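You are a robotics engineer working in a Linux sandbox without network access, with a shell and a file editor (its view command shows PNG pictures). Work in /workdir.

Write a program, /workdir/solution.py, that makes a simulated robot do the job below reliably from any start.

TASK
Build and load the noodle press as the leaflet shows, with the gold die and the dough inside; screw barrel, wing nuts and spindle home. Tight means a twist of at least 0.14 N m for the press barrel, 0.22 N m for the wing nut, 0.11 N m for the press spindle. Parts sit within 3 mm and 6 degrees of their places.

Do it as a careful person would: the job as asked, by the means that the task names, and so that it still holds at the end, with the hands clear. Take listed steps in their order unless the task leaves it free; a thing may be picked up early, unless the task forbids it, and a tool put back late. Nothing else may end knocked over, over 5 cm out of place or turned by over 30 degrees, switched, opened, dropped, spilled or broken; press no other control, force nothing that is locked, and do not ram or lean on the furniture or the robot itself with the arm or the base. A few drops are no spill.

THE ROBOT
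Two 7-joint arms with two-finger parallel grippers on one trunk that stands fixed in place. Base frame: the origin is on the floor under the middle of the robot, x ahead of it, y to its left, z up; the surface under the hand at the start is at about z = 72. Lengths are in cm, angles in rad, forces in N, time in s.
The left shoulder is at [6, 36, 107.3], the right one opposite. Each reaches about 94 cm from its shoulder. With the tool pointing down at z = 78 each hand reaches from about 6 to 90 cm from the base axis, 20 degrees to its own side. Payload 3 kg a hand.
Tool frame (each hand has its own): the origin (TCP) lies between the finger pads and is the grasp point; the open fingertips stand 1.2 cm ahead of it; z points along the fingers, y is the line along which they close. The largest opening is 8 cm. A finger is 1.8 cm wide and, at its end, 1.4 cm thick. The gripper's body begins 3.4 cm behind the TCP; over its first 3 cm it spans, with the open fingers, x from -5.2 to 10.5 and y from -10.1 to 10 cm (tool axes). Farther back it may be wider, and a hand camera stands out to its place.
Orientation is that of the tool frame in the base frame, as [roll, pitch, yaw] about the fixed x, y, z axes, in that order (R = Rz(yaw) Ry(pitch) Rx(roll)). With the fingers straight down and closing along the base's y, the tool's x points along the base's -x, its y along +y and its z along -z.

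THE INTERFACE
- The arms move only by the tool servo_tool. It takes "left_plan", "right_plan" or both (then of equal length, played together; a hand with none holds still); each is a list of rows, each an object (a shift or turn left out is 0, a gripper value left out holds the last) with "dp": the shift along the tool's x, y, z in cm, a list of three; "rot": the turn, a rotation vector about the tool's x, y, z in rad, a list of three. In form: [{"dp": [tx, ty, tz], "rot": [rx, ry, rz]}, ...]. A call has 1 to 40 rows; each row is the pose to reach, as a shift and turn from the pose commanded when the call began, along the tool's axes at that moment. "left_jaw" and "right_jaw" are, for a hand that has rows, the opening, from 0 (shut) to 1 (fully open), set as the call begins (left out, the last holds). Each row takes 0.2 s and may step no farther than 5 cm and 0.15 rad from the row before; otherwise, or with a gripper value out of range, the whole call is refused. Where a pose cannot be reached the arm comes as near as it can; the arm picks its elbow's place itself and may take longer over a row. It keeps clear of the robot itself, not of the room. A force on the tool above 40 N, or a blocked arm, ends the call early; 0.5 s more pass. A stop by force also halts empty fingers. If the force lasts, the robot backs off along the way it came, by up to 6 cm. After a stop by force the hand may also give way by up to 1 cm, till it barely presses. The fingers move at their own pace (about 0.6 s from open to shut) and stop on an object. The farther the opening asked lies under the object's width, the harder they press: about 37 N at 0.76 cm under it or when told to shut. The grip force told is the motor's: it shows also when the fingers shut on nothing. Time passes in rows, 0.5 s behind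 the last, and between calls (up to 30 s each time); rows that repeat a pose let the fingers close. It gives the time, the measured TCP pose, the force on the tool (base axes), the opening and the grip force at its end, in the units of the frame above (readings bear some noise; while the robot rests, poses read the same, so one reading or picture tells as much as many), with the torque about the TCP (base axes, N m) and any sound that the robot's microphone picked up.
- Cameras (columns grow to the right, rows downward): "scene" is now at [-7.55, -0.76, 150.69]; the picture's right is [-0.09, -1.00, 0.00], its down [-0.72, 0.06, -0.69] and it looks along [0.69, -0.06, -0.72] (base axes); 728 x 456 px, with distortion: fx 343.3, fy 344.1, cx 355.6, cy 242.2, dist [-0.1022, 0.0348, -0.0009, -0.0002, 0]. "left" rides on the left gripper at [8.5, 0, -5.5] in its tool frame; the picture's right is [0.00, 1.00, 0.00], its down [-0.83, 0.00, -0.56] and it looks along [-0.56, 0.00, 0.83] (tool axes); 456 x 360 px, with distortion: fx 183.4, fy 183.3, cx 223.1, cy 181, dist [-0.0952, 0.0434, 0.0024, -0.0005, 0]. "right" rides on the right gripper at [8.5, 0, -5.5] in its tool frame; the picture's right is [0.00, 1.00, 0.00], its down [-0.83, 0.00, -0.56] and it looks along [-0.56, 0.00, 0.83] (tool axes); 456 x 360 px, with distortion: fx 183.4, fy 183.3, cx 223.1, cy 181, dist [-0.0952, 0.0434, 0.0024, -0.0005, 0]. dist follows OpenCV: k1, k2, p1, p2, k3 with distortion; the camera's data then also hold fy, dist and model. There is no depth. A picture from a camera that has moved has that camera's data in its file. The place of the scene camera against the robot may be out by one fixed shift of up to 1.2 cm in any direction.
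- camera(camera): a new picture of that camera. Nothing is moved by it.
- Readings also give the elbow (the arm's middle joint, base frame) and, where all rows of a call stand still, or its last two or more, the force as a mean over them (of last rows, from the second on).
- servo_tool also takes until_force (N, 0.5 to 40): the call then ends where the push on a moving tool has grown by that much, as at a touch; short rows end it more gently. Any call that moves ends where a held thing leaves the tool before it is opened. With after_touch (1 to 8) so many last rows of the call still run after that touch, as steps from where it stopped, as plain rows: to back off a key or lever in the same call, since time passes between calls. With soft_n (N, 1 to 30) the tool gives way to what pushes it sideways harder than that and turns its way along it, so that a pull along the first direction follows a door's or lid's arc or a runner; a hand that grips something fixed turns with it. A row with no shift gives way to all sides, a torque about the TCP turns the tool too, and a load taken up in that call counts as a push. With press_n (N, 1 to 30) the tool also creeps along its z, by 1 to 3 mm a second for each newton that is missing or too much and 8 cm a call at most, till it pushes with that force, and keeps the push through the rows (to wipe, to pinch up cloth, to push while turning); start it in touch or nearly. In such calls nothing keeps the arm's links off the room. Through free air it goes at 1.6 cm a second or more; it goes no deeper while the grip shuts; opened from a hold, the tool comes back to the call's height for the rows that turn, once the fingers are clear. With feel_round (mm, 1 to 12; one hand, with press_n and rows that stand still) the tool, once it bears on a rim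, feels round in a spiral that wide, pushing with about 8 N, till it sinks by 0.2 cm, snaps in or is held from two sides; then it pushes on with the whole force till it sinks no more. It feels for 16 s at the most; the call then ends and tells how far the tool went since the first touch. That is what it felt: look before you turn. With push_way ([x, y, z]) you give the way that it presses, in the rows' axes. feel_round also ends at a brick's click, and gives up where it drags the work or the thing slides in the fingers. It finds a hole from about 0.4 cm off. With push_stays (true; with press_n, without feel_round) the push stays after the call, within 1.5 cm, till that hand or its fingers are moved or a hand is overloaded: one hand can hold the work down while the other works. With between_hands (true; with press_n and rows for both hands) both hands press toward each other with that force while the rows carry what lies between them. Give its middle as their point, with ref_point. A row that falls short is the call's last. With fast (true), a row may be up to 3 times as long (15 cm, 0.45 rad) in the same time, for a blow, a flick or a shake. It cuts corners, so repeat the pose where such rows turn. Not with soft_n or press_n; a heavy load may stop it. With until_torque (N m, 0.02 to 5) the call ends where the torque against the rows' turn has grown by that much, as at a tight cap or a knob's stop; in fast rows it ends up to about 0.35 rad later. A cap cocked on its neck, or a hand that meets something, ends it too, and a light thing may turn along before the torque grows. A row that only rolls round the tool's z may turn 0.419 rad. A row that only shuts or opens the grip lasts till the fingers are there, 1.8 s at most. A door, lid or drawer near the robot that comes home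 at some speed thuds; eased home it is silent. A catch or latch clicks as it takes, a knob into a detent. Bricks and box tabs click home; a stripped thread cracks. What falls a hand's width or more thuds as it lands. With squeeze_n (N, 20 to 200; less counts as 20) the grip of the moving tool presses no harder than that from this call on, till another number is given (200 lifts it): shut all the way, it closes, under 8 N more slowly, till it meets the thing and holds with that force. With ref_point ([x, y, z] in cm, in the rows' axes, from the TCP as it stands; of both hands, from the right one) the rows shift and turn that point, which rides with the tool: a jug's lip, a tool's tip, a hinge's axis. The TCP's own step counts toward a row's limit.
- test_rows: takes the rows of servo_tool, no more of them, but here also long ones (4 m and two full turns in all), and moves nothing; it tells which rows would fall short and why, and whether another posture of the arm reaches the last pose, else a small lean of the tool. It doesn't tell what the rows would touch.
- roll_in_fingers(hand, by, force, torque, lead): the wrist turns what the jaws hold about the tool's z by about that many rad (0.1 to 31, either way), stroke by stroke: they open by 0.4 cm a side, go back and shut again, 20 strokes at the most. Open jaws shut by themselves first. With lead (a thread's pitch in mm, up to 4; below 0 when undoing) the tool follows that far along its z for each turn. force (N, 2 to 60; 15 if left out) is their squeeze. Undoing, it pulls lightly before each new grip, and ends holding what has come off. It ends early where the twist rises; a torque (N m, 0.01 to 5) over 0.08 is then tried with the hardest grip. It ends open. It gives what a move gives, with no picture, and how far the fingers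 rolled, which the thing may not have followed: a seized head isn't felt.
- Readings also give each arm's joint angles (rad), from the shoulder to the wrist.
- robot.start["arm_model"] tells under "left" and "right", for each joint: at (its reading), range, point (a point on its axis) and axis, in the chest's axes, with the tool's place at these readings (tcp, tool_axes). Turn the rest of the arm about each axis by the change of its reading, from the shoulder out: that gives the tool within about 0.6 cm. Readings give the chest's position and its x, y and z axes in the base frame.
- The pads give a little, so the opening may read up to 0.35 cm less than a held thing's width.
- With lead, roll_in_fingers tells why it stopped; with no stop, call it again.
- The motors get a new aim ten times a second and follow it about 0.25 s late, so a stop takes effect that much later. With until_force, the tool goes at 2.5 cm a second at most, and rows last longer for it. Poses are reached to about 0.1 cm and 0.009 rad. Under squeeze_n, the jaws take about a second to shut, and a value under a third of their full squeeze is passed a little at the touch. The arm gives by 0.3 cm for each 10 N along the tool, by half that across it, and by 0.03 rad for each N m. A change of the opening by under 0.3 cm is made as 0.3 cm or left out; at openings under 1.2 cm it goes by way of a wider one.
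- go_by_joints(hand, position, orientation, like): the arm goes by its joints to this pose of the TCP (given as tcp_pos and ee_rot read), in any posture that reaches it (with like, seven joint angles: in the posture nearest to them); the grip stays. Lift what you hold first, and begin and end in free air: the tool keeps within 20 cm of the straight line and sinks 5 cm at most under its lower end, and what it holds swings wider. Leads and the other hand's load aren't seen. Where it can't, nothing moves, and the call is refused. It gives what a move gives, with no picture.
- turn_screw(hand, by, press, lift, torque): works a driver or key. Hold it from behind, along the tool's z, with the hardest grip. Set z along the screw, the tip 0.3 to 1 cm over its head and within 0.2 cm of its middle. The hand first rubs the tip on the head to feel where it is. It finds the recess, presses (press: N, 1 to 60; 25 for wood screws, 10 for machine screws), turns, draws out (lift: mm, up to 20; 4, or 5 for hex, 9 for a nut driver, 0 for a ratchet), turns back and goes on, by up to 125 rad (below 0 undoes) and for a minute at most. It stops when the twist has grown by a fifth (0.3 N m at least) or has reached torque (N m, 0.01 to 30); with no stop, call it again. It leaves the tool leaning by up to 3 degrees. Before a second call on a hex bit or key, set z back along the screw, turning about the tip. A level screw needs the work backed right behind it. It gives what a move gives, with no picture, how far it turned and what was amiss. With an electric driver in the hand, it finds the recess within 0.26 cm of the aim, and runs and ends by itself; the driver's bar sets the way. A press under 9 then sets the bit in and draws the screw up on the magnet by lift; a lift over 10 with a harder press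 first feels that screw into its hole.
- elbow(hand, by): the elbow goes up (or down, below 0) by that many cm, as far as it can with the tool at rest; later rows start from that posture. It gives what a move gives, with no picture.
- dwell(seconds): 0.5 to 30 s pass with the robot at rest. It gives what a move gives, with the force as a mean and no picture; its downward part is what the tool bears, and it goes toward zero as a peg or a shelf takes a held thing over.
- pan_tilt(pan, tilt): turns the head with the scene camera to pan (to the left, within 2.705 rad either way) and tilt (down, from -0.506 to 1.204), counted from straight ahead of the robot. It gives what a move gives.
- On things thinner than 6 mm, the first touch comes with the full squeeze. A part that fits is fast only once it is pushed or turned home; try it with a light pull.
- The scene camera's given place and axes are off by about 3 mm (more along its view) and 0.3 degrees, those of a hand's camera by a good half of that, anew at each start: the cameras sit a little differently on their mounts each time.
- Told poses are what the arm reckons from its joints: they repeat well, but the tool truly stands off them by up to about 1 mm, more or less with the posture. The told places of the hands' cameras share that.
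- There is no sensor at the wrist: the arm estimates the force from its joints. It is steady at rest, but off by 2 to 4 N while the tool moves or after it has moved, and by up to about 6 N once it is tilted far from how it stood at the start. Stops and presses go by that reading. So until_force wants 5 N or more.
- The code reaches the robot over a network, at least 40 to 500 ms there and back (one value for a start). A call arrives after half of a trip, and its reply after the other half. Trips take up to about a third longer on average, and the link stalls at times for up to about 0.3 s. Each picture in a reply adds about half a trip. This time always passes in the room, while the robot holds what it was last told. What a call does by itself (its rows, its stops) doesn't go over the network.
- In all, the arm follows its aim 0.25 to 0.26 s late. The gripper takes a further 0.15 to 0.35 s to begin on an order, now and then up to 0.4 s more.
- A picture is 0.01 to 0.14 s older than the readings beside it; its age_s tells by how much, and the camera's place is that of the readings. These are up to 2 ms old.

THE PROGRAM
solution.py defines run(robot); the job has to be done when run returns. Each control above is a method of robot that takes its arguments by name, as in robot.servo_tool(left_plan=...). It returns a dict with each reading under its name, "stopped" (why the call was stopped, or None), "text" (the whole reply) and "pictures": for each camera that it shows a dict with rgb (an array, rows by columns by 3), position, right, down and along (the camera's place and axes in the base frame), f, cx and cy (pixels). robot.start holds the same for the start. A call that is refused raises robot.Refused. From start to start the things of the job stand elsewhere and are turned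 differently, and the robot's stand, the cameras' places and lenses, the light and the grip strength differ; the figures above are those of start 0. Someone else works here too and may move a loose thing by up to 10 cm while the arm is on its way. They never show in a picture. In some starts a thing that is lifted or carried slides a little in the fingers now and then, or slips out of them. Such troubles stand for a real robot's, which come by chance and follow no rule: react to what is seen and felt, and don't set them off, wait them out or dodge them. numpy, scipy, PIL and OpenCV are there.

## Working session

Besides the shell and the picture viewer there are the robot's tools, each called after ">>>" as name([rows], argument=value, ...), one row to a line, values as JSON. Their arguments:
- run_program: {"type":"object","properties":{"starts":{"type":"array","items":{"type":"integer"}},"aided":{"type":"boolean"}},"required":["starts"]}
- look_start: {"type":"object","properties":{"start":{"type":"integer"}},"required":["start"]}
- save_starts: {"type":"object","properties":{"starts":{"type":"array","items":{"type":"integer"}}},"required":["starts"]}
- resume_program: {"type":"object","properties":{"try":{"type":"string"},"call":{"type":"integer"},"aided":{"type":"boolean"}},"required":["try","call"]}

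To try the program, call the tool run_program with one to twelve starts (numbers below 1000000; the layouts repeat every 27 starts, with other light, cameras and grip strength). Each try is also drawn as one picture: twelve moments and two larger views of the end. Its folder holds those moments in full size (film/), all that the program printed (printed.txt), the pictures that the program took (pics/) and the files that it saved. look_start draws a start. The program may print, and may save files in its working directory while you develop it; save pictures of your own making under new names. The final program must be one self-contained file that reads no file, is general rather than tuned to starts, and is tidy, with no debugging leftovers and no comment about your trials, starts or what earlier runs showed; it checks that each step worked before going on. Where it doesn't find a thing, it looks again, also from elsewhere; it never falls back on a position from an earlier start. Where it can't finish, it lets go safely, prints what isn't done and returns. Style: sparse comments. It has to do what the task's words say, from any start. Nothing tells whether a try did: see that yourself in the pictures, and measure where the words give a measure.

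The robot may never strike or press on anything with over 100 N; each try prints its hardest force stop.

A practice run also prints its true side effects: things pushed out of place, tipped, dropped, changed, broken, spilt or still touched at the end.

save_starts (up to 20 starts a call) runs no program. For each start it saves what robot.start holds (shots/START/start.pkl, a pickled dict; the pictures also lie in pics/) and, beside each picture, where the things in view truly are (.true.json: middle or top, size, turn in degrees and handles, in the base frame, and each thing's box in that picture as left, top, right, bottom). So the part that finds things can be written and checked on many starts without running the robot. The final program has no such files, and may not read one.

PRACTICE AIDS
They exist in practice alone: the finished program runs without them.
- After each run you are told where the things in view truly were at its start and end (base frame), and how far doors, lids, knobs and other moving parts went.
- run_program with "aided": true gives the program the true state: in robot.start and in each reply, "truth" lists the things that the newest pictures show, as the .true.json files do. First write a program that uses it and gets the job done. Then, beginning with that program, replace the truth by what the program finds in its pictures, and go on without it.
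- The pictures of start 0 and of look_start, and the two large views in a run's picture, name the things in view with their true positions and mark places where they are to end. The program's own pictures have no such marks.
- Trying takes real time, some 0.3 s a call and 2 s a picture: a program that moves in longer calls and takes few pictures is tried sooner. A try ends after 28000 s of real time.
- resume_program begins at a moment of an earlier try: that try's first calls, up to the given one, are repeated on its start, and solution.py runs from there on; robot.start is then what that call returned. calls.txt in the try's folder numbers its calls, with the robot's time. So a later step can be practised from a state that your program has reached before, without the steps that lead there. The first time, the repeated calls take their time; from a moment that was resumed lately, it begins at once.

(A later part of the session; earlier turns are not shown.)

```bash
cd /workdir && cat src/40_planning.py
```

```text
# ---------------------------------------------------------------- choosing grasps and resting places

FIXED = ('board', 'rails', 'block', 'leaflet', 'stand')
ROUND = ('cup', 'die', 'barrel', 'dough', 'piston', 'spindle')
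BARS = ('bridge', 'yoke')
FLOORS = ('board', 'stand')
STAND_LEEWAY = 4.3
STAND_CREEP = 0.13  # how far the stand may turn along when the barrel is tightened
SEAT_HEIGHT = {'cup': 2.8, 'bridge': 7.4, 'die': 8.1, 'barrel': 10.5, 'dough': 10.2, 'piston': 13.3, 'yoke': 16.2,
               'nut': 17.85, 'spindle': 18.0}

# axis: the part's axis along which the fingers close (None: across a round part); rise: the TCP above the anchor
# pinch: one finger goes into the part; frail: the part is only wedged, and not to be carried far
Hold = namedtuple('Hold', 'axis anchor rise width opening use cost pinch frail', defaults=('', 0, False, False))
STANDING_HOLDS = {
    'cup': [Hold(None, (0, 0, 0), 1.0, 5.5, 7.4, 'seat')],
    'bridge': [Hold(Y, (x, 0, 0), 0.6, 5.8, 7.6, '', abs(x)) for x in (0, -2.5, 2.5, -4.5, 4.5)]
    + [Hold(Y, (0, y, 0), 0.65, 1.75, 2.5, 'seat', 0, True) for y in (-2.03, 2.03)],
    'die': [Hold(None, (0, 0, 0), 1.05, 3.6, 5.2, 'seat')],
    'barrel': [Hold(None, (0, 0, 0), 2.3, 4.0, 6.0, 'seat'), Hold(None, (0, 0, 0), 2.8, 5.3, 7.0, '', 9)],
    'dough': [Hold(None, (0, 0, 0), 0.8, 2.78, 4.6, 'seat')],
    'piston': [Hold(None, (0, 0, 0), 1.5, 1.68, 3.6, 'seat'), Hold(None, (0, 0, 0), 0.0, 3.2, 4.8, '', 4)],
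    'yoke': [Hold(Y, (x, 0, 0), 0.8, 3.0, 4.6, 'seat' if abs(x) < 3 else '', abs(x)) for x in (0, -2.5, 2.5, -5, 5, -7, 7)],
    'nut': [Hold(X, (0, 0, 0), 0.85, 3.8, 5.2, 'seat')],
    'spindle': [Hold(None, (0, 0, 2.35), 0.45, 4.2, 6.2, 'seat')],
}
LYING_HOLDS = {
    'cup': [Hold(None, (0, 0, 0.6), 0.2, 5.3, 7.4, 'tip up')],
    'bridge': [Hold(Z, (x, 0, -0.3), 2.0, 1.0, 3.0) for x in (-3.5, 3.5)],
    'die': [Hold(None, (0, 0, 0.3), 0.2, 3.6, 5.2, 'tip up')],
    'barrel': [Hold(None, (0, 0, 1.2), 0.2, 4.0, 6.2, 'tip up')],
    'dough': [Hold(None, (0, 0, 0.4), 0.1, 2.78, 4.6, 'tip up')],
    'piston': [Hold(None, (0, 0, 1.0), 0.1, 1.68, 3.8, 'tip up'), Hold(None, (0, 0, -0.7), 0.2, 3.2, 4.8, '', 2)],
    'yoke': [Hold(Z, (0, 0, 0), 1.0, 1.2, 3.2)],
    'nut': [Hold(Z, (0, 0, -0.25), 0.0, 1.56, 4.0), Hold(X, (0, 0, 0.75), 0.0, 3.7, 5.2, 'tip up', 3, frail=True)],
    'spindle': [Hold(None, (0, 0, 2.45), 0.1, 4.2, 6.2, 'tip up', 1), Hold(None, (0, 0, 0.3), 0.4, 1.0, 3.4),
                Hold(Z, (0, 0, 2.35), 1.95, 1.6, 3.8, '', 6)],
}
Grasp = namedtuple('Grasp', 'hand T hold opening in_hand cost')
Move = namedtuple('Move', 'grasp place cost')


def standing(part):
    return abs(part.up[2]) > 0.7


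def topside(part):
    return part.T[:3, 2] * np.sign(part.up[2]) if standing(part) else Z


def floor_height(points, world, kinds=FLOORS):
    """The height of the table, board or stand base under each point."""
    height = np.full(points.shape[:-1], TABLE)
    for thing in (t for t in world if t.kind in kinds):
        for plate in thing.shape.solids[:1 + (thing.kind == 'rails')]:
            local = carry(plate.to_local @ inv(thing.T), points)
            top = carry(thing.T, plate.corners)[:, 2].max()
            height = np.where((np.abs(local[..., :2]) < plate.half[:2] + 0.1).all(-1), np.maximum(height, top), height)
    return height


def tip_room(T, opening, shut, world):
    """How far the fingertips stay above the floor and the rails as they shut."""
    tips = np.concatenate([placed(T, paired(TIPS, o))[..., :3] for o in np.linspace(opening, shut, 3)], -2)
    return (tips[..., 2] - floor_height(tips, world, (*FLOORS, 'rails'))).min(-1)


def bulk(hand, T):
    spare, _, arm = posture(hand, T)
    return spare, np.concatenate([placed(T, PALM), arm], -2)


def room(balls, world):
    """Clearance from the things and the table."""
    return np.minimum(clearance(balls, world), (balls[..., 2] - balls[..., 3]).min(-1) - TABLE)


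def strain(hand, T, opening, world, shut=None):
    """How awkward each tool pose is; infinite where it is out of reach or touches something, open or while shutting."""
    cost = np.full(len(T), np.inf)
    spare, balls = bulk(hand, T)
    ok = np.flatnonzero(spare > 0)
    if len(ok):
        gap = room(balls[ok], world)
        wide = np.broadcast_to(opening, len(T))[ok]
        fingers = [paired(FINGER, o) for o in ([wide] if shut is None else np.linspace(wide, shut, 3))]
        play = clearance(placed(T[ok], np.concatenate(fingers, -2)), [t for t in world if t.kind != 'board'])
        cost[ok] = np.where((gap < 0.3) | (play < 0.05), np.inf,
                            5 * (1.5 - gap).clip(0) + 25 * (0.8 - gap).clip(0) + 12 * (0.6 - play).clip(0)
                            + 2 * (2 - spare[ok]).clip(0))
    return cost


def grasp_poses(part, hold, pitches, turn_step, twists=(0,), backs=(0,)):
    """Tool poses for one hold, with the twist of the fingers against the part, the pitch and the shortfall."""
    axis, upward = part.T[:3, 2], topside(part)
    if hold.axis is None and standing(part):
        closings, twists = unit(across(level(np.arange(0, 2 * np.pi - 0.01, turn_step)), upward)), (0,)
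    else:
        along = np.cross(Z, axis) if hold.axis is None else part.T[:3, :3] @ hold.axis
        closings = np.outer([1, -1], unit(across(along, upward)))
    index, twist, pitch, back = (a.ravel() for a in np.meshgrid(range(len(closings)), twists, pitches, backs))
    y = np.einsum('nij,nj->ni', turn(np.outer(twist, Z)), closings[index])
    z = np.einsum('nij,nj->ni', turn(y * pitch[:, None]), -unit(across(Z, y)))
    p = carry(part.T, np.array([hold.anchor], float)) + hold.rise * upward - back[:, None] * unit(across(z, Z))
    return pose(p, np.stack([np.cross(y, z), y, z], -1)), twist, pitch, back


def grasps(part, world, hands, use=None, fine=False, most=40):
    """The workable grasps of a part, best first. With use, only those for seating it or for tipping it up."""
    found = []
    for hold in (STANDING_HOLDS if standing(part) else LYING_HOLDS)[part.kind]:
        if hold.use != use and (use or hold.pinch):
            continue
        pitches = np.radians([0] if use == 'seat' else [-51, -47, -43, 43, 47, 51] if use else
                             np.arange(-50, 51, 2.5 if fine else 12.5))
        twists = np.radians(np.arange(-45, 46, 3)) if fine and part.kind in ('nut', 'spindle') else (0,)
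        T, twist, pitch, back = grasp_poses(part, hold, pitches, np.radians(3 if fine else 15), twists,
                                            (0, 0.5) if fine else (0,))
        opening = np.minimum(hold.opening + 1.5 * np.abs(twist), 8)
        lift = (0.08 - tip_room(T, opening, hold.width, world)).clip(0)
        T[:, 2, 3] += lift
        anchor = carry(part.T, np.array([hold.anchor], float))[0]
        lowest_tip = dot(placed(T, paired(TIPS, hold.width))[..., :3] - anchor, topside(part)).min(-1)
        too_high = (lowest_tip - max(0, hold.rise - 1.1) + 0.3).clip(0)
        base = hold.cost + (4 * np.abs(pitch) + 6 * hold.frail) * (not use) + 14 * np.abs(twist) + 8 * back + 3 * lift + 15 * too_high
        base += 0 if hold.axis is None or standing(part) else 40 * max(0, abs(part.up @ hold.axis) - 0.35)
        for tried in part.tried_grasps:
            base += 7 * (np.abs(T[:, :3, 1] @ tried[:3, 1]) > 0.93) * (T[:, :3, 2] @ tried[:3, 2] > 0.95) * (
                norm(T[:, :3, 3] - tried[:3, 3]) < 1.5)
        keep = np.flatnonzero((too_high < 0.55) & ((use != 'tip up') | (T[:, :3, 2] @ part.T[:3, 2] < 0)))
        for hand in hands:
            cost = base[keep] + strain(hand, T[keep], opening[keep], world, hold.width)
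            order = np.argsort(cost)[:min(most, np.isfinite(cost).sum())]
            if not len(order):
                continue
            way = shifted(T[keep[order], None], np.outer([0, 1.2, 2.5, 5], Z))
            wide = np.repeat(opening[keep[order], None], 4, 1)
            free = np.isfinite(strain(hand, way.reshape(-1, 4, 4), wide.ravel(), world)).reshape(-1, 4)
            free &= clearance(placed(way, PALM), [part]) > 0.1
            free &= hold.pinch | (clearance(placed(way, paired(FINGER, wide)), [part]) > -0.1)
            for i in order[free.all(1)]:
                k = keep[i]
                gripped = pose(anchor) @ spin(twist[k]) @ pose(-anchor) @ part.T
                found.append(Grasp(hand, T[k], hold, opening[k], inv(T[k]) @ gripped, cost[i]))
    return sorted(found, key=lambda g: g.cost)


def any_grasps(part, world):
    found = grasps(part, world, SIDES)
    if not found or found[0].cost > 12:
        found = sorted(found + grasps(part, world, SIDES, fine=True), key=lambda g: g.cost)
    return found


def seats(kind, stand, stud=0.0):
    """The poses in which a part sits right on the stand."""
    turns = np.array([0, np.pi]) if kind in BARS else np.arange(48) * np.pi / 24
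    return stand.T @ pose([stud, 0, SEAT_HEIGHT[kind]]) @ spin(turns)


def finished_press(stand):
    return [Thing(kind, seats(kind, stand)[0]) for kind in ('cup', 'bridge', 'barrel', 'yoke')]


def seat_strain(hand, in_hand, width, targets, world):
    """How awkward it is to bring the held part down to each target, as far as the fingers go."""
    T = targets @ inv(in_hand)
    things = [t for t in world if t.kind not in ('cup', 'die', 'barrel', 'dough', 'piston') or norm(t.p - targets[0, :3, 3]) > 8]
    rise = np.clip(95 - T[0, 2, 3], 1, 9)
    return np.max([strain(hand, shifted(T, h * Z), width + 0.8, things) for h in (0.7, rise / 2, rise)], 0)


def seating_hands(kind, targets, world):
    """The hands that can best seat this kind of part."""
    sample = Thing(kind, targets[0])
    costs = dict.fromkeys(SIDES, np.inf)
    for hold, hand in itertools.product([h for h in STANDING_HOLDS[kind] if h.use == 'seat'], SIDES):
        for T in grasp_poses(sample, hold, [0], np.pi)[0]:
            costs[hand] = min(costs[hand], seat_strain(hand, inv(T) @ sample.T, hold.width, targets, world).min())
    if not np.isfinite(min(costs.values())):
        raise Trouble(f'no hand reaches the place of the {kind}')
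    return [hand for hand in SIDES if costs[hand] < min(costs.values()) + 3]


def resting_poses(part, world, upright):
    """Where the part could be put down, and a cost for each pose."""
    headings = spin(np.arange(24) * np.pi / 12)
    R = part.T[:3, :3]
    if upright:
        R = turn(swing(R[:, 2], Z)) @ R
        headings = headings @ spin(-heading(R))
    elif part.kind == 'nut' and part.up[2] < -0.35:
        R = turn(swing(R[:, 1] * np.sign(R[2, 1]), Z)) @ R
    if part.kind == 'spindle' and upright:
        block = next(t for t in world if t.kind == 'block')
        return shifted(headings @ pose(R=R), block.p + 4.0 * Z), np.zeros(24)
    board = next(t for t in world if t.kind == 'board')
    others = [t for t in world if t is not board]
    grid = np.array([(x, y, 0) for x in np.arange(-29, 29.1, 1.45) for y in np.arange(-12.5, 7, 1.3)])
    spots = carry(board.T, grid) - (part.shape.corners @ R.T)[:, 2].min() * Z
    spots = spots[clearance(np.c_[spots, np.full(len(spots), 2.0)][:, None], others) > 0]
    poses = shifted(headings @ pose(R=R), spots[:, None])
    hull = part.shape.hull[::2]
    outline = carry(poses[:, :1] if part.kind in ROUND and upright else poses, hull[(hull @ R.T)[:, 2] < 1.5])
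    edge = (board.shape.solids[0].half[:2] - np.abs(carry(inv(board.T), outline))[..., :2]).min((-1, -2))
    gap = clearance(np.concatenate([outline, np.full(outline.shape[:-1] + (1,), 2.4)], -1), others) + 2
    overhang = 3.5 if part.kind in BARS else -0.8
    cost = np.where((gap < 0.4) | (edge < -overhang), np.inf,
                    3 * (2.4 - gap).clip(0) + 0.4 * (5 - gap) + 2 * (1.5 - edge).clip(0) + 0.3 * (4 - edge).clip(0))
    cost = np.broadcast_to(cost + 0.08 * norm(spots - part.p)[:, None], poses.shape[:2])
    return poses[np.isfinite(cost)], cost[np.isfinite(cost)]


def following_grasps(kind, T, use, world):
    """The grasps for this use on a part resting at T, in the part's frame, with their openings."""
    sample, found = Thing(kind, T), []
    for hold in (STANDING_HOLDS if standing(sample) else LYING_HOLDS)[kind]:
        if hold.use == use and hold.anchor[0] == 0:
            G = grasp_poses(sample, hold, np.radians([-47, 47] if use == 'tip up' else [0]), np.pi / 2)[0]
            G[:, 2, 3] += (0.08 - tip_room(G, hold.width, hold.width, [t for t in world if t.kind == 'board'])).clip(0)
            found += [(inv(T) @ g, hold.opening) for g in G if use == 'seat' or g[:3, 2] @ T[:3, 2] < 0 < g[2, 0]]
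    return found


def place_strain(grasp, poses, world, slants):
    """Tool poses that put the held part down, if need be slanted toward how it was taken, and how awkward each is."""
    cost, best = np.full(len(poses), np.inf), poses.copy()
    level_poses, centre = poses @ inv(grasp.in_hand), poses[:, :3, 3]
    lean = swing(level_poses[:, :3, 2], -Z)
    for slant in slants:
        T = pose(centre + 0.7 * slant * Z, turn(unit(lean) * slant)) @ pose(-centre) @ level_poses
        drop = (0.03 - tip_room(T, grasp.opening, grasp.hold.width, world)).clip(0)
        T[:, 2, 3] += drop
        here = strain(grasp.hand, T, grasp.opening, world, grasp.hold.width) + 16 * slant + np.where(drop > 0.7, np.inf, 10 * drop)
        best[here < cost], cost = T[here < cost], np.minimum(cost, here)
        if np.min(cost) < 2:
            break
    return best, cost + 3 * norm(lean)


def plan_move(part, world, options, upright, follow=None, future=()):
    """The best way to put the part down elsewhere. follow: the hands and the use of the grasp that is to come next."""
    later = [*world, *future]
    poses, base = resting_poses(part, later, upright) if options else ([], None)
    if not len(poses):
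        return None
    nexts = list(itertools.product(follow[0], following_grasps(part.kind, poses[0], follow[1], world))) if follow else []
    if nexts:
        near = np.any([posture(hand, poses @ G)[0] > 0.5 for hand, (G, _) in nexts], 0)
        poses, base = poses[near], base[near]
    slants = (0, 0.13, 0.26) if upright and part.kind != 'spindle' else (0,)
    best, tried, after = None, [], np.full(len(poses), np.nan if nexts else 0.0)
    for grasp in options:
        if not len(poses) or len(tried) >= 10 or best and (grasp.cost > best.cost - 4 or len(tried) >= 4):
            break
        if any(g.hand == grasp.hand and g.hold is grasp.hold and g.T[2, :3] @ grasp.T[2, :3] > 0.995
               and (part.kind in ROUND and standing(part) or g.T[:3, 1] @ grasp.T[:3, 1] > 0.9) for g in tried):
            continue
        tried.append(grasp)
        spare, roll, _ = posture(grasp.hand, poses @ inv(grasp.in_hand))
        cost = grasp.cost + base + 0.8 * np.abs(roll - posture(grasp.hand, grasp.T)[1])
        if grasp.hold.frail:
            cost += (2.5 if upright else 0.3) * (norm(poses[:, :3, 3] - part.p) - 1.5).clip(0) + 3 * max(0, TABLE_EDGE + 5.5 - part.p[0])
        order = np.flatnonzero(spare > -1)[np.argsort(cost[spare > -1])][:1500]
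        for batch in np.split(order, range(150, len(order), 300)):
            if not len(batch) or best and cost[batch[0]] > best.cost - 4:
                break
            new = batch[np.isnan(after[batch])]
            if len(new):
                after[new] = np.min([strain(hand, poses[new] @ G, opening, later) for hand, (G, opening) in nexts], 0)
            batch = batch[np.isfinite(after[batch])]
            if len(batch):
                T, total = place_strain(grasp, poses[batch], world, slants)
                total += cost[batch] + after[batch]
                if total.min() < (best.cost if best else np.inf):
                    best = Move(grasp, T[total.argmin()], total.min())
    return best


def plan_step(part, world, hands, targets, future=(), leeway=0):
    """The next thing to do with a part: a grasp to seat it (no place), or a move that brings that nearer."""
    if part.up[2] > 0.997 - 0.0003 * leeway and targets is not None:
        for grasp in grasps(part, world, hands, 'seat')[:12]:
            if grasp.cost < 22 + leeway and np.isfinite(seat_strain(grasp.hand, grasp.in_hand, grasp.hold.width, targets, world)).any():
                return Move(grasp, None, grasp.cost)
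    if part.up[2] < -0.7 or part.kind in BARS and not standing(part):
        return None
    if part.kind == 'spindle':
        hands = ['right' if next(t for t in world if t.kind == 'block').p[1] < 0 else 'left']
    if standing(part):
        upright, use = True, 'seat'
    else:
        move = plan_move(part, world, grasps(part, world, SIDES, 'tip up'), True, (hands, 'seat'), future)
        if move and move.cost < 30 + leeway:
            return move
        upright, use = False, 'tip up'
    options = any_grasps(part, world)
    return (plan_move(part, world, options, upright, (hands, use), future)
            or plan_move(part, world, options, upright, (list(SIDES), use), future))


def stand_strain(stand):
    """How hard it is for the right hand to work over the stand's middle, and for either hand over its studs."""
    def spare(hand, x, z):
        return posture(hand, tool(carry(stand.T @ spin(np.array([0, -STAND_CREEP])), np.array([[x, 0, z]]))[:, 0], 0.0))[0]

    studs = min(np.max([spare(hand, x, 21) for hand in SIDES], 0).min() for x in (-POST, POST))
    return 25 * max(0, 1.0 - spare('right', 0, 23.5)[0]) + 25 * max(0, 0.45 - studs)


def displacement(T, home):
    """How far the stand is from its home, as a share of what is allowed."""
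    turned = wrap(heading(T) - heading(home), np.pi) - STAND_CREEP / 2
    return max(norm((T - home)[:3, 3]) / STAND_LEEWAY, abs(turned) / 0.33)


def plan_shift(stand, home, world, part=None):
    """Plans to lift the stand by one post and slide it, so that it is in reach and the part can be grasped."""
    others = [t for t in world if t is not stand]
    options = grasps(part, [t for t in others if t is not part], SIDES, fine=True, most=700) if part else []
    balls = np.array([bulk(g.hand, g.T)[1] for g in options[:1500]])
    base = np.array([g.cost for g in options[:1500]])
    points = np.vstack([carry(t.T, t.shape.hull) for t in others if t.kind != 'board'])

    def gap_around(T):
        return clearance(np.c_[points, np.zeros(len(points))], [Thing('stand', T)])

    def slide(post, pivot, step):
        return pose(post + step, turn(swing(unit(post - pivot), unit(post + step - pivot)))) @ pose(-post)

    def worth(T):
        moved = Thing('stand', T)
        cost = stand_strain(moved) + (displacement(T, home) > 1) * (6 if part else 30)
        if part:
            gap = clearance(balls, [moved]) if len(balls) else np.zeros(0)
            cost += np.min(base + 5 * (1.5 - gap).clip(0) + 25 * (0.9 - gap).clip(0) + 30 * (gap < 0.4), initial=99)
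        return cost

    best, least, least_gap = None, worth(stand.T) - 3, min(0.6, gap_around(stand.T) - 0.1)
    for end in (-1, 1):
        post, pivot = carry(stand.T, np.array([[end * POST, 0, 15.2], [-end * 10, 0, 15.2]]))
        T = tool(post, np.arange(24) * np.pi / 12)
        grips = [(strain(hand, T, 3.2, others) + np.abs(posture(hand, T)[1] + 0.8) * 0.3, hand) for hand in SIDES]
        costs, hand = min(grips, key=lambda g: g[0].min())
        for dx, dy in itertools.product((0, -2, -4, -6), np.arange(-9, 9.1, 1.0)) if np.isfinite(costs.min()) else ():
            grip, (halfway, motion) = T[costs.argmin()], (slide(post, pivot, share * np.array([dx, dy, 0])) for share in (0.5, 1))
            if posture(hand, motion @ grip)[0] < 0.3 or min(gap_around(m @ stand.T) for m in (halfway, motion)) < least_gap:
                continue
            cost = worth(motion @ stand.T) + 0.4 * abs(dy) + 1.2 * abs(dx)
            if cost < least:
                best, least = Move(Grasp(hand, grip, None, 3.2, inv(grip) @ stand.T, 0), motion @ grip, cost), cost
    return best


def drag_path(hand, hole, board):
    """The shifts that draw a hole toward the hand's shoulder; from behind the board they first go round its end."""
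    along, behind, _ = carry(inv(board.T), hole[None])[0]
    half, path = board.shape.solids[0].half, np.zeros((1, 3))
    if behind > half[1] - 1 and abs(along) < half[0] + 12:
        corner = [SIDES[hand] * (half[0] + 14) - along, max(0, half[1] + 1.9 - behind), 0]
        path = np.linspace(0, board.T[:3, :3] @ corner, 12)
    return np.vstack([path, path[-1] + np.outer([2, 4, 6, 8], unit(across([6, -36 * SIDES[hand], 0] - hole - path[-1], Z)))])


def plan_drag(bar, world):
    """Plans to draw a bar nearer with a fingertip in one of its end holes. Returns the hand and the tool's poses."""
    best, least = None, np.inf
    board = next(t for t in world if t.kind == 'board')
    yaw, slope, side = (a.ravel() for a in np.meshgrid(np.arange(24) * np.pi / 12, np.arange(0.4, 0.9, 0.1), (-0.3, 0, 0.3)))
    for hand, hole in itertools.product(SIDES, carry(bar.T, np.array([[-POST, 0, 0.55], [POST, 0, 0.55]]))):
        path = drag_path(hand, hole, board)
        inward = np.arctan2(-36 * SIDES[hand] - hole[1], 6 - hole[0])
        start = tool(hole, yaw, np.cross(Z, level(inward + side)) * slope[:, None])
        tips = placed(start, paired(TIPS, 0.0))[..., :3]
        heights = np.sort(tips[..., 2], 1)
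        start[:, :3, 3] += hole - tips[np.arange(len(tips)), tips[..., 2].argmin(1)]
        cost = sum(strain(hand, shifted(start, step), 0.0, world) for step in (*path, 4 * Z)) / len(path)
        cost += 10 * (0.7 - heights[:, 1] + heights[:, 0]).clip(0) + 3 * slope + 0.1 * norm(path[-1]) + (path[1] @ (bar.p - hole) > 0) * 9
        cost += 30 * (0.3 - clearance(np.c_[hole + path, np.full(len(path), 1.9)], [t for t in world if t is not board])).clip(0)
        if cost.min() < least:
            best, least = (hand, shifted(start[cost.argmin()], path)), cost.min()
    return best
```

```bash
cd /workdir && cat src/50_view.py src/55_find.py
```

```text
# ---------------------------------------------------------------- pictures

# log(R/G), log(G/B) and log brightness, and their spreads, once the board has been scaled to BOARD_RGB
BOARD_RGB = np.array([140, 160, 80])
TINTS = {
    'green': (-0.13, 0.62, 4.8, 0.03, 0.05, 0.35), 'wood': (0.21, 0.67, 4.85, 0.035, 0.055, 0.35),
    'pale': (0.08, 0.43, 5.15, 0.04, 0.06, 0.22), 'steel': (0.04, 0.47, 4.7, 0.09, 0.15, 0.5),
    'black': (0.05, 0.3, 3.5, 0.1, 0.18, 0.35), 'red': (1.0, 0.45, 4.4, 0.33, 0.13, 0.4),
    'gold': (0.3, 1.2, 4.5, 0.11, 0.27, 0.45), 'blue': (-0.32, -0.06, 4.05, 0.17, 0.13, 0.35),
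    'yellow': (0.16, 0.79, 5.0, 0.04, 0.06, 0.22), 'orange': (0.6, 1.25, 4.3, 0.09, 0.3, 0.3),
    'teal': (-0.58, 0.42, 4.6, 0.16, 0.06, 0.25)}
METAL = ('steel', 'pale', 'black')
LOOKS = {'board': ('green',), 'stand': ('pale',), 'bridge': ('red',), 'yoke': ('teal',), 'cup': ('blue',),
         'piston': ('orange',), 'die': ('gold',), 'spindle': ('black',), 'ribbon die': ('pale',), 'barrel': METAL,
         'dough': ('yellow',), 'nut': METAL, 'leaflet': METAL}
TONES = np.array([[0.33, 1, 0], [0.33, -1, 0.8], [0.33, 0, -0.8]], np.float32)
FAINT_EDGE = 3.5
PALM_SLOPE = 0.68
TABLE_TOP = np.clip(130 * level(np.arange(0, 2 * np.pi, 0.01)), [-90, -18.9, -0.6], [90, 80, -0.6])
# share: the part of the outline that the pictures bear out; sight: how much outline they show
Fit = namedtuple('Fit', 'thing share sight')


def lookup(image, uv):
    flat = uv.astype(np.float32).reshape(len(uv), -1, 2)
    return cv2.remap(image, flat, None, cv2.INTER_LINEAR).reshape(*uv.shape[:-1], -1)


class Lens:
    """What has been learnt about a hand's camera: how it sits off its told place, and its colour gains."""

    def __init__(self):
        self.offset, self.gain, self.calibrated = np.zeros(3), np.ones(3), False


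class View:
    def __init__(self, picture, tool_pose, opening, lens):
        self.picture, self.tool, self.lens = picture, tool_pose, lens
        self.axes = np.array([picture['right'], picture['down'], picture['along']], float)
        self.size = np.array([picture['rgb'].shape[1], int(picture['cy'] + PALM_SLOPE * picture['fy'])])
        self.fingers = [Thing('finger', tool_pose @ spin(a) @ pose([0, opening / 2, 0])) for a in (0, np.pi)]

    @property
    def eye(self):
        return self.picture['position'] + self.tool[:3, :3] @ self.lens.offset

    def smoothed(self, sigma):
        return cv2.GaussianBlur((self.picture['rgb'] * self.lens.gain).astype(np.float32), (0, 0), sigma)

    @cached_property
    def slopes(self):
        tones = self.smoothed(0.7) @ TONES
        return [cv2.Sobel(tones, cv2.CV_32F, dx, 1 - dx, scale=1 / 8) for dx in (1, 0)]

    @cached_property
    def grain(self):
        """The edges' direction as a doubled angle, weighted by how plain they are."""
        gx, gy = self.slopes
        xx, yy, xy = dot(gx, gx), dot(gy, gy), dot(gx, gy)
        return cv2.GaussianBlur(np.dstack([xx - yy, 2 * xy]) / (xx + yy + FAINT_EDGE ** 2)[..., None], (0, 0), 0.8)

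    def clutter(self, mask):
        """How much fine detail there is around each pixel; soft shadows have none."""
        fine, coarse = (np.log(self.smoothed(sigma).sum(-1) + 36) for sigma in (0.8, 1.8))
        detail = np.abs(fine - coarse) * cv2.erode(mask, np.ones((5, 5), np.uint8))
        return np.clip(50 * cv2.GaussianBlur(detail, (0, 0), 3) - 0.3, 0, 1)

    @cached_property
    def tints(self):
        r, g, b = np.moveaxis(np.log(self.smoothed(0.7) + 12), -1, 0)
        features = np.dstack([r - g, g - b, (r + g + b) / 3])
        odds = {name: (1 + dot(*[(features - np.float32(t[:3])) / np.float32(t[3:])] * 2) / 8) ** -5.5 / np.float32(np.prod(t[3:]))
                for name, t in TINTS.items()}
        total = sum(odds.values()) + 1e-3
        return {name: (odd / total).astype(np.float16) for name, odd in odds.items()}

    def likeness(self, kind):
        return sum(self.tints[name].astype(np.float32) for name in LOOKS[kind])

    def project(self, points):
        local = (points - self.eye) @ self.axes.T
        depth = np.maximum(local[..., 2], 0.5)
        x, y = np.clip(local[..., 0] / depth, -3, 3), np.clip(local[..., 1] / depth, -3, 3)
        r2 = np.minimum(x * x + y * y, 4)
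        k1, k2, p1, p2, k3 = self.picture['dist']
        radial = 1 + r2 * (k1 + r2 * (k2 + r2 * k3))
        u = (x * radial + 2 * p1 * x * y + p2 * (r2 + 2 * x * x)) * self.picture['f'] + self.picture['cx']
        v = (y * radial + 2 * p2 * x * y + p1 * (r2 + 2 * y * y)) * self.picture['fy'] + self.picture['cy']
        return np.stack([u, v], -1)

    def sees(self, points, things):
        uv = self.project(points)
        seen = ((uv > 4) & (uv < self.size - 5)).all(1) & ((points - self.eye) @ self.axes[2] > 2)
        rays = unit(points - self.eye)
        for thing in things:
            near = np.flatnonzero(seen & (norm(across(thing.p - self.eye, rays)) < thing.shape.radius + 0.2))
            if len(near) and thing.kind != 'board':
                local = carry(inv(thing.T), np.vstack([self.eye, points[near]]))
                for solid in thing.shape.solids:
                    seen[near] &= ~solid.hides(local[1:], local[0], 0.1)
        return seen

    def outline(self, thing):
        """Indexes of the thing's edge points that would show as edges."""
        shape, eye = thing.shape, carry(inv(thing.T), self.eye[None])[0]
        rays = eye - shape.points
        front1, front2 = dot(shape.faces1, rays) > 0, dot(shape.faces2, rays) > 0
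        index = np.flatnonzero((front1 != front2) | shape.sharp & front1)
        for solid in shape.solids:
            index = index[~solid.hides(shape.points[index], eye, -0.03)]
        return index

    def edges(self, thing, index):
        """The pixels of edge points, the edges' normals there and how much each counts."""
        shape, R = thing.shape, thing.T[:3, :3]
        points = carry(thing.T, shape.points[index])
        uv = self.project(points)
        along = (self.project(points + 0.02 * shape.tangents[index] @ R.T) - uv) / 0.02
        weights = np.minimum(norm(along) * shape.lengths[index] / 4, 1.5)
        if thing.kind == 'nut':  # its steep faces mirror the floor and hardly stand out from it
            faces = np.array([shape.faces1[index], shape.faces2[index]]) @ R.T
            weights *= 0.5 + np.max(faces[..., 2] * (dot(faces, self.eye - points) > 0), 0).clip(0, 0.5)
        return points, uv, unit(along[:, ::-1] * [-1, 1]), weights

    def crossings(self, uv, normals, reach):
        """Offsets and strengths of the picture's edges along each normal."""
        steps = np.arange(-reach, reach + 1.0)
        gx, gy = (lookup(slope, uv[:, None] + steps[:, None] * normals[:, None]) for slope in self.slopes)
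        nx, ny = normals.T[..., None, None]
        rise, skew = norm(gx * nx + gy * ny), norm(gy * nx - gx * ny)
        before, here, after = rise[:, :-2], rise[:, 1:-1], rise[:, 2:]
        peak = (here > before) & (here >= after)
        offsets = steps[1:-1] + 0.5 * (before - after) / np.minimum(before - 2 * here + after, -1e-6) * peak
        return offsets, peak * here ** 2 / (here ** 2 + 4 * skew[:, 1:-1] ** 2 + FAINT_EDGE ** 2)

    def paint(self, image, thing, solid, value):
        corners = carry(thing.T, solid.corners)
        corners = np.vstack([corners, (corners + np.roll(corners, 1, 0)) / 2])
        corners = corners[(corners - self.eye) @ self.axes[2] > 1]
        if len(corners) > 2:
            cv2.fillConvexPoly(image, cv2.convexHull(self.project(corners).round().astype(np.int32)), value)
        return image

    def uncovered(self, things):
        """A mask of the pixels that the known things and the gripper leave unexplained. Floors explain only their edges."""
        mask = np.ones(self.picture['rgb'].shape[:2], np.uint8)
        mask[self.size[1]:] = 0
        for thing in [*things, *self.fingers]:
            shape = thing.shape
            for solid in shape.solids[thing.kind in FLOORS:]:
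                self.paint(mask, thing, solid, 0)
            if thing.kind in FLOORS:
                ends = shape.points + np.multiply.outer([-0.5, 0.5], shape.tangents * shape.lengths[:, None])
                lines = self.project(carry(thing.T, ends[:, self.outline(thing)].swapaxes(0, 1)))
                cv2.polylines(mask, list(lines.round().astype(np.int32)), False, 0, 2)
        return cv2.erode(mask, np.ones((3, 3), np.uint8)).astype(np.float32)


def moved(T, step):
    return pose(T[:3, 3] + step[..., :3], turn(step[..., 3:]) @ T[:3, :3])


def fit(thing, views, world, slack, spreads=(0.3, 0.15, 0.06, 0.0), basis=np.eye(3), bare=False):
    """Draws the thing's edges onto those of the pictures. slack: how far it may be off, along and about the basis."""
    frame = np.kron(np.eye(2), basis) * slack
    start, total, share, sight = thing.T, np.zeros(6), 0.0, 0.0
    for spread in spreads:
        thing = Thing(thing.kind, moved(start, frame @ total))
        nudged = moved(start, (total + 1e-3 * np.eye(6)) @ frame.T)
        sets = []
        for view in views:
            index = view.outline(thing)
            index = index[view.sees(carry(thing.T, thing.shape.points[index]), [] if bare else [*world, *view.fingers])]
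            if len(index) > 3:
                points, uv, normals, weights = view.edges(thing, index)
                rates = dot(view.project(carry(nudged, thing.shape.points[index])) - uv, normals).T / 1e-3
                sigma = 0.8 + spread * view.picture['f'] / norm(points - view.eye).mean()
                sets.append((rates, weights, sigma, *view.crossings(uv, normals, int(2.5 * sigma) + 2)))
        step = np.zeros(6)
        for _ in range(5):
            normal, pull, borne, sight = np.eye(6), -total, 0.0, 0.0
            for rates, weights, sigma, offsets, strengths in sets:
                odds = strengths * np.exp(-0.5 * ((offsets - (rates @ step)[:, None]) / sigma) ** 2)
                trust = weights / (odds.sum(1) + 0.25) / (2 * sigma ** 2)
                normal += rates.T @ (rates * (trust * odds.sum(1))[:, None])
                pull = pull + rates.T @ (trust * dot(odds, offsets))
                borne, sight = borne + weights @ odds.max(1), sight + weights.sum()
            step, share = np.linalg.solve(normal, pull), borne / max(sight, 1e-6)
        total = total + step
    return Fit(Thing(thing.kind, moved(start, frame @ total)), share, sight)


# ---------------------------------------------------------------- finding things

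GRID = np.stack(np.meshgrid(np.arange(55, 110, 0.5), np.arange(-64, 38, 0.5), [0], indexing='ij'), -1)[:, :, 0]
# the ways a thing can rest: the vertical in its own axes, the height of its middle and the odds against that way
RESTS = {
    'board': [(Z, 0.6, 0)], 'stand': [(Z, 0, 0)], 'ribbon die': [(Z, 0.5, 0)], 'die': [(Z, 0.5, 0)],
    'bridge': [(Z, 0.8, 0), (-Z, 0.8, 0.2)], 'yoke': [(Z, 0.6, 0), (Y, 1.5, 0.2)],
    'cup': [(Z, 1.8, 0), (-Z, 1.8, 0.15), ((0, 1, 0.07), 2.65, 0.15)],
    'barrel': [(Z, 2.9, 0), (-Z, 2.9, 0.15), ((0, 1, -0.13), 2.4, 0.15)],
    'dough': [(Z, 1.6, 0), (Y, 1.43, 0.15)],
    'piston': [(Z, 1.5, 0), (-Z, 1.5, 0.15), ((0, 1, -0.35), 1.35, 0.15)],
    'nut': [((0.34, 0.94, 0), 0.82, 0), ((-0.34, 0.94, 0), 0.82, 0), ((0, 0.84, -0.545), 0.7, 0.03),
            (Z, 1.05, 0.03), (-Z, 1.05, 0.15)],
    'spindle': [(Y, 1.93, 0), (-Z, 3.15, 0.15)],
}


def calibrate(views):
    """Sets a camera's colour gains by the green board, and its place by the finger pads."""
    lens = views[0].lens
    r, g, b = pixels = np.vstack([v.picture['rgb'].reshape(-1, 3)[::5] for v in views]).T.astype(float)
    green = (g > r) & (g < 1.3 * r) & (g > 1.4 * b)
    if green.sum() < 500:
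        raise Trouble('the green board is not in sight')
    lens.gain = BOARD_RGB / np.median(pixels[:, green], 1)
    pads = [fit(Thing('pads', v.tool), [v], [], [0.3] * 3 + [0] * 3, bare=True).thing for v in views]
    lens.offset = lens.offset - np.median([(inv(v.tool) @ p.T)[:3, 3] for v, p in zip(views, pads)], 0)
    lens.calibrated = True


def clue_maps(kind, views, known):
    """For each view: the edges, the kind's colour and what is in sight. The floor beyond the table has no colour."""
    maps = []
    for view in views:
        colour, mask = view.likeness(kind), view.uncovered(known)
        if kind == 'nut':
            colour = (colour + view.clutter(mask)) / 2
        for thing in known:
            if thing.kind == 'board':
                table = view.project(carry(thing.T, TABLE_TOP)).astype(np.int32)
                colour *= cv2.fillPoly(np.zeros_like(mask), [table], 1)
                cv2.polylines(mask, [table], True, 0, 6)
            if thing.kind == 'stand' and {'pale', 'yellow'} & set(LOOKS[kind]):  # on the pale plate only edges tell
                plate = view.paint(np.zeros_like(mask), thing, thing.shape.solids[0], 1)
                colour += plate * (view.clutter(mask) - colour)
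        maps.append(np.dstack([view.grain, colour - 0.35, np.ones_like(colour)]) * mask[..., None])
    return maps


def match(thing, shifts, views, maps):
    """For each shift of the thing, how well its edges and colour agree with the pictures."""
    shape, score, sight = thing.shape, np.zeros(len(shifts)), np.zeros(len(shifts))
    core = carry(thing.T, shape.core)
    for view, clues in zip(views, maps):
        if view.sees(core, []).any():
            index = view.outline(thing)
            index = index[::1 + len(index) // (50 if len(shifts) > 1 else 500)]
            points, _, normals, weights = view.edges(thing, index)
            nx, ny = normals.T
            seen = lookup(clues, view.project(np.vstack([points, core]) + shifts[:, None]))
            rim, inside = seen[:, :len(points)], seen[:, len(points):]
            weights = weights / weights.sum()
            score += dot(rim[..., :2], np.c_[nx * nx - ny * ny, 2 * nx * ny]) @ weights
            score += 0.6 * inside[..., 2].mean(1)
            sight += rim[..., 3] @ weights
    return score / (sight.clip(0.6) + min(0.7, 0.2 * len(views)))


def top_view(views, maps, height):
    """How much each place of the grid looks like the kind, seen on a plane at this height above the table."""
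    seen = sum(lookup(clues, v.project(GRID + (TABLE + height) * Z)) for v, clues in zip(views, maps))
    return (seen[..., 2] + 0.35 * seen[..., 3]) / (seen[..., 3] + 0.2 * min(len(views), 5))


def find_leaflet(views, known):
    """Finds the leaflet by the line along which its foot stands on the table."""
    heat, best, best_score = top_view(views, clue_maps('leaflet', views, known), 0), [], 120
    around = np.moveaxis(np.mgrid[-46:47, -46:47, :1], 0, -1)[:, :, 0] / 2
    for yaw in np.radians(np.arange(-130, -49, 2)):
        along, back, _ = np.moveaxis(around @ turn(yaw * Z), -1, 0)
        scores = cv2.filter2D(heat, -1, (abs(along) < 21) * np.sign(back) * (abs(back) < 2.5), borderType=cv2.BORDER_CONSTANT)
        if scores.max() > best_score:
            foot = GRID[np.unravel_index(scores.argmax(), scores.shape)] + TABLE * Z
            best, best_score = [Thing('leaflet', pose(foot, turn(yaw * Z)))], scores.max()
    return best


def spots(kind, views, maps, near, within):
    """Places on the table where the pictures suggest this kind of thing."""
    heat = top_view(views, maps, 0.8 + RESTS[kind][0][1]) ** 2 * (GRID[..., 0] < 97)
    heat = cv2.GaussianBlur(heat, (0, 0), 0.6 * SHAPES[kind].radius, borderType=cv2.BORDER_CONSTANT)
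    if near is not None:
        heat *= norm((GRID - near)[..., :2]) < within
    found, peak = [], heat.max()
    while len(found) < (6 if LOOKS[kind] is METAL else 3) and heat.max() > max(0.2 * peak, 0.003):
        found.append(GRID[np.unravel_index(heat.argmax(), heat.shape)])
        heat[norm(GRID - found[-1]) < max(3, 0.4 * SHAPES[kind].radius)] = 0
    return found


def nearest_rest(thing):
    rests = [(unit(np.array(up, float)), height, against) for up, height, against in RESTS[thing.kind]]
    if thing.kind in ROUND:
        rests = [(np.r_[norm(up[:2]) * unit(thing.up[:2]), up[2]], height, against) for up, height, against in rests]
    return max(rests, key=lambda rest: rest[0] @ thing.up)


def footing(thing, world):
    """How far the thing floats above the floor."""
    points = carry(thing.T, thing.shape.points)
    return (points[:, 2] - floor_height(points, world)).min()


def lean_axis(point, radius, world):
    """The axis about which a thing at this point could lean on an edge or a rail; zero on even ground."""
    around = np.vstack([ring(share * radius, 16) for share in (0.3, 0.6, 0.9)])
    height = sum(clearance(np.c_[point[:2] + around, np.tile([TABLE + z, 0.1], (48, 1))][:, None], world) < 0 for z in (0.3, 1.2))
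    return np.cross(unit(np.r_[(height - height.mean()) @ around, 0]), Z)


def laid_flat(thing, world):
    up, height, _ = nearest_rest(thing)
    z = thing.p[2] if thing.kind in BARS else floor_height(thing.p[None], world)[0] + height
    return Thing(thing.kind, pose([*thing.p[:2], z], turn(swing(thing.T[:3, :3] @ up, Z)) @ thing.T[:3, :3]))


def polish(starts, views, known, maps):
    """The best fit of a loose thing from these starts, lying flat or leaning, and its score."""
    kind, radius, tried = starts[0].kind, starts[0].shape.radius, []
    tilt = min(0.15, 0.7 / radius)

    def attempt(start, flat):
        slack = [0.4, 0.4, 0.4 * (kind in BARS), 0, 0, 0.15] if flat else [0.4, 0.4, 0.2, 0.1, 0.1, 0.15]
        thing = fit(laid_flat(start, known) if flat else start, views, known, slack).thing
        gap, against = footing(thing, known), nearest_rest(thing)[2]
        if not flat:
            uneven = kind in BARS or lean_axis(thing.p, radius, known).any()
            against = 0.02 + 0.6 * against if uneven else against + (0.15 if kind == 'spindle' else 0.08)
        against += 0.25 * max(-0.15 - gap, (gap - 0.2) * (kind not in BARS), 0)
        tried.append((match(thing, np.zeros((1, 3)), views, maps)[0] - against, thing))

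    def best():
        return max(tried, key=lambda t: t[0])[::-1]

    for start in starts:
        attempt(start, nearest_rest(start)[0] @ start.up > 0.99)
    for start in {id(t): t for t in (best()[0], *starts[:3])}.values() if kind not in FIXED else ():
        attempt(start, False)
        axis = lean_axis(start.p, radius, known)
        for angle in (0.15, 0.3, 0.5) if axis.any() and kind not in BARS else ():
            leaning = Thing(kind, moved(laid_flat(start, known).T, np.r_[0, 0, 0, axis * angle]))
            attempt(Thing(kind, shifted(leaning.T, -footing(leaning, known) * Z)), False)
    for i, step in enumerate(np.random.default_rng(0).normal(size=(8 * (kind not in FIXED), 6))):
        attempt(Thing(kind, moved(best()[0].T, step * [0.3, 0.3, 0.1, tilt, tilt, tilt])), i % 2 == 0)
    return best()


def find(kind, views, known, near=None, within=3.0):
    """The likeliest thing of this kind that the known things do not account for, and its score."""
    maps, radius, trials = clue_maps(kind, views, known), SHAPES[kind].radius, []
    steps = np.linspace(-1, 1, 9) * (0.9 + 0.25 * radius)
    around = np.array(list(itertools.product(steps, steps, (0, 0.7, 1.3) if kind in BARS else (0,))))
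    blurs = [0.35 * (steps[1] - steps[0]) * v.picture['f'] / (v.eye[2] - TABLE) for v in views]
    soft = [cv2.GaussianBlur(m, (0, 0), b) * np.float32([np.hypot(1, b / 2)] * 2 + [1, 1]) for m, b in zip(maps, blurs)]
    for place, spot in enumerate(spots(kind, views, maps, near, within)):
        floor = floor_height(spot + around, known if radius < 6 else [t for t in known if t.kind == 'board'])
        shifts, axis = around + np.outer(floor - floor.min(), Z), lean_axis(spot, radius, known) * (radius < 6)
        for (up, height, against), lean in itertools.product(RESTS[kind], (0, 0.45) if axis.any() else (0,)):
            on_end = abs(up[2]) == 1
            count = 1 if on_end and kind in (*ROUND, 'ribbon die') else 48 if radius > 6 else 20
            start = pose(R=turn(swing(unit(np.array(up, float)), Z)))
            for yaw in -np.arange(max(count // 2, 1) if on_end else count) * 2 * np.pi / count:
                thing = Thing(kind, pose(spot + (floor.min() + height) * Z, turn(axis * lean)) @ spin(yaw) @ start)
                scores = match(thing, shifts, views, soft) - against / (1 + lean)
                trials.append((-scores.max(), (place, up[2], lean), Thing(kind, shifted(thing.T, shifts[scores.argmax()]))))
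    trials.sort(key=lambda t: t[0])
    best_of_its_sort = {sort: thing for _, sort, thing in trials[::-1]}
    starts = [thing for _, _, thing in trials[:5]]
    starts += [thing for _, sort, thing in trials[5:] if best_of_its_sort[sort] is thing][:6]
    if radius > 6:
        starts = [fit(t, views, known, [2, 2, 0.3, 0.03, 0.03, 0.2], (0.08 * radius, 0.04 * radius)).thing for t in starts[:3]]
    return polish(starts, views, known, maps) if starts else (None, 0)


def furnishings(board):
    """The board with what is fixed on it."""
    if board.T[1, 0] > 0:
        board = Thing('board', board.T @ spin(np.pi))
    return [board, Thing('rails', board.T @ pose([-21.5, 5, 0])), Thing('block', board.T @ pose([26, 9.5, 0]))]
```

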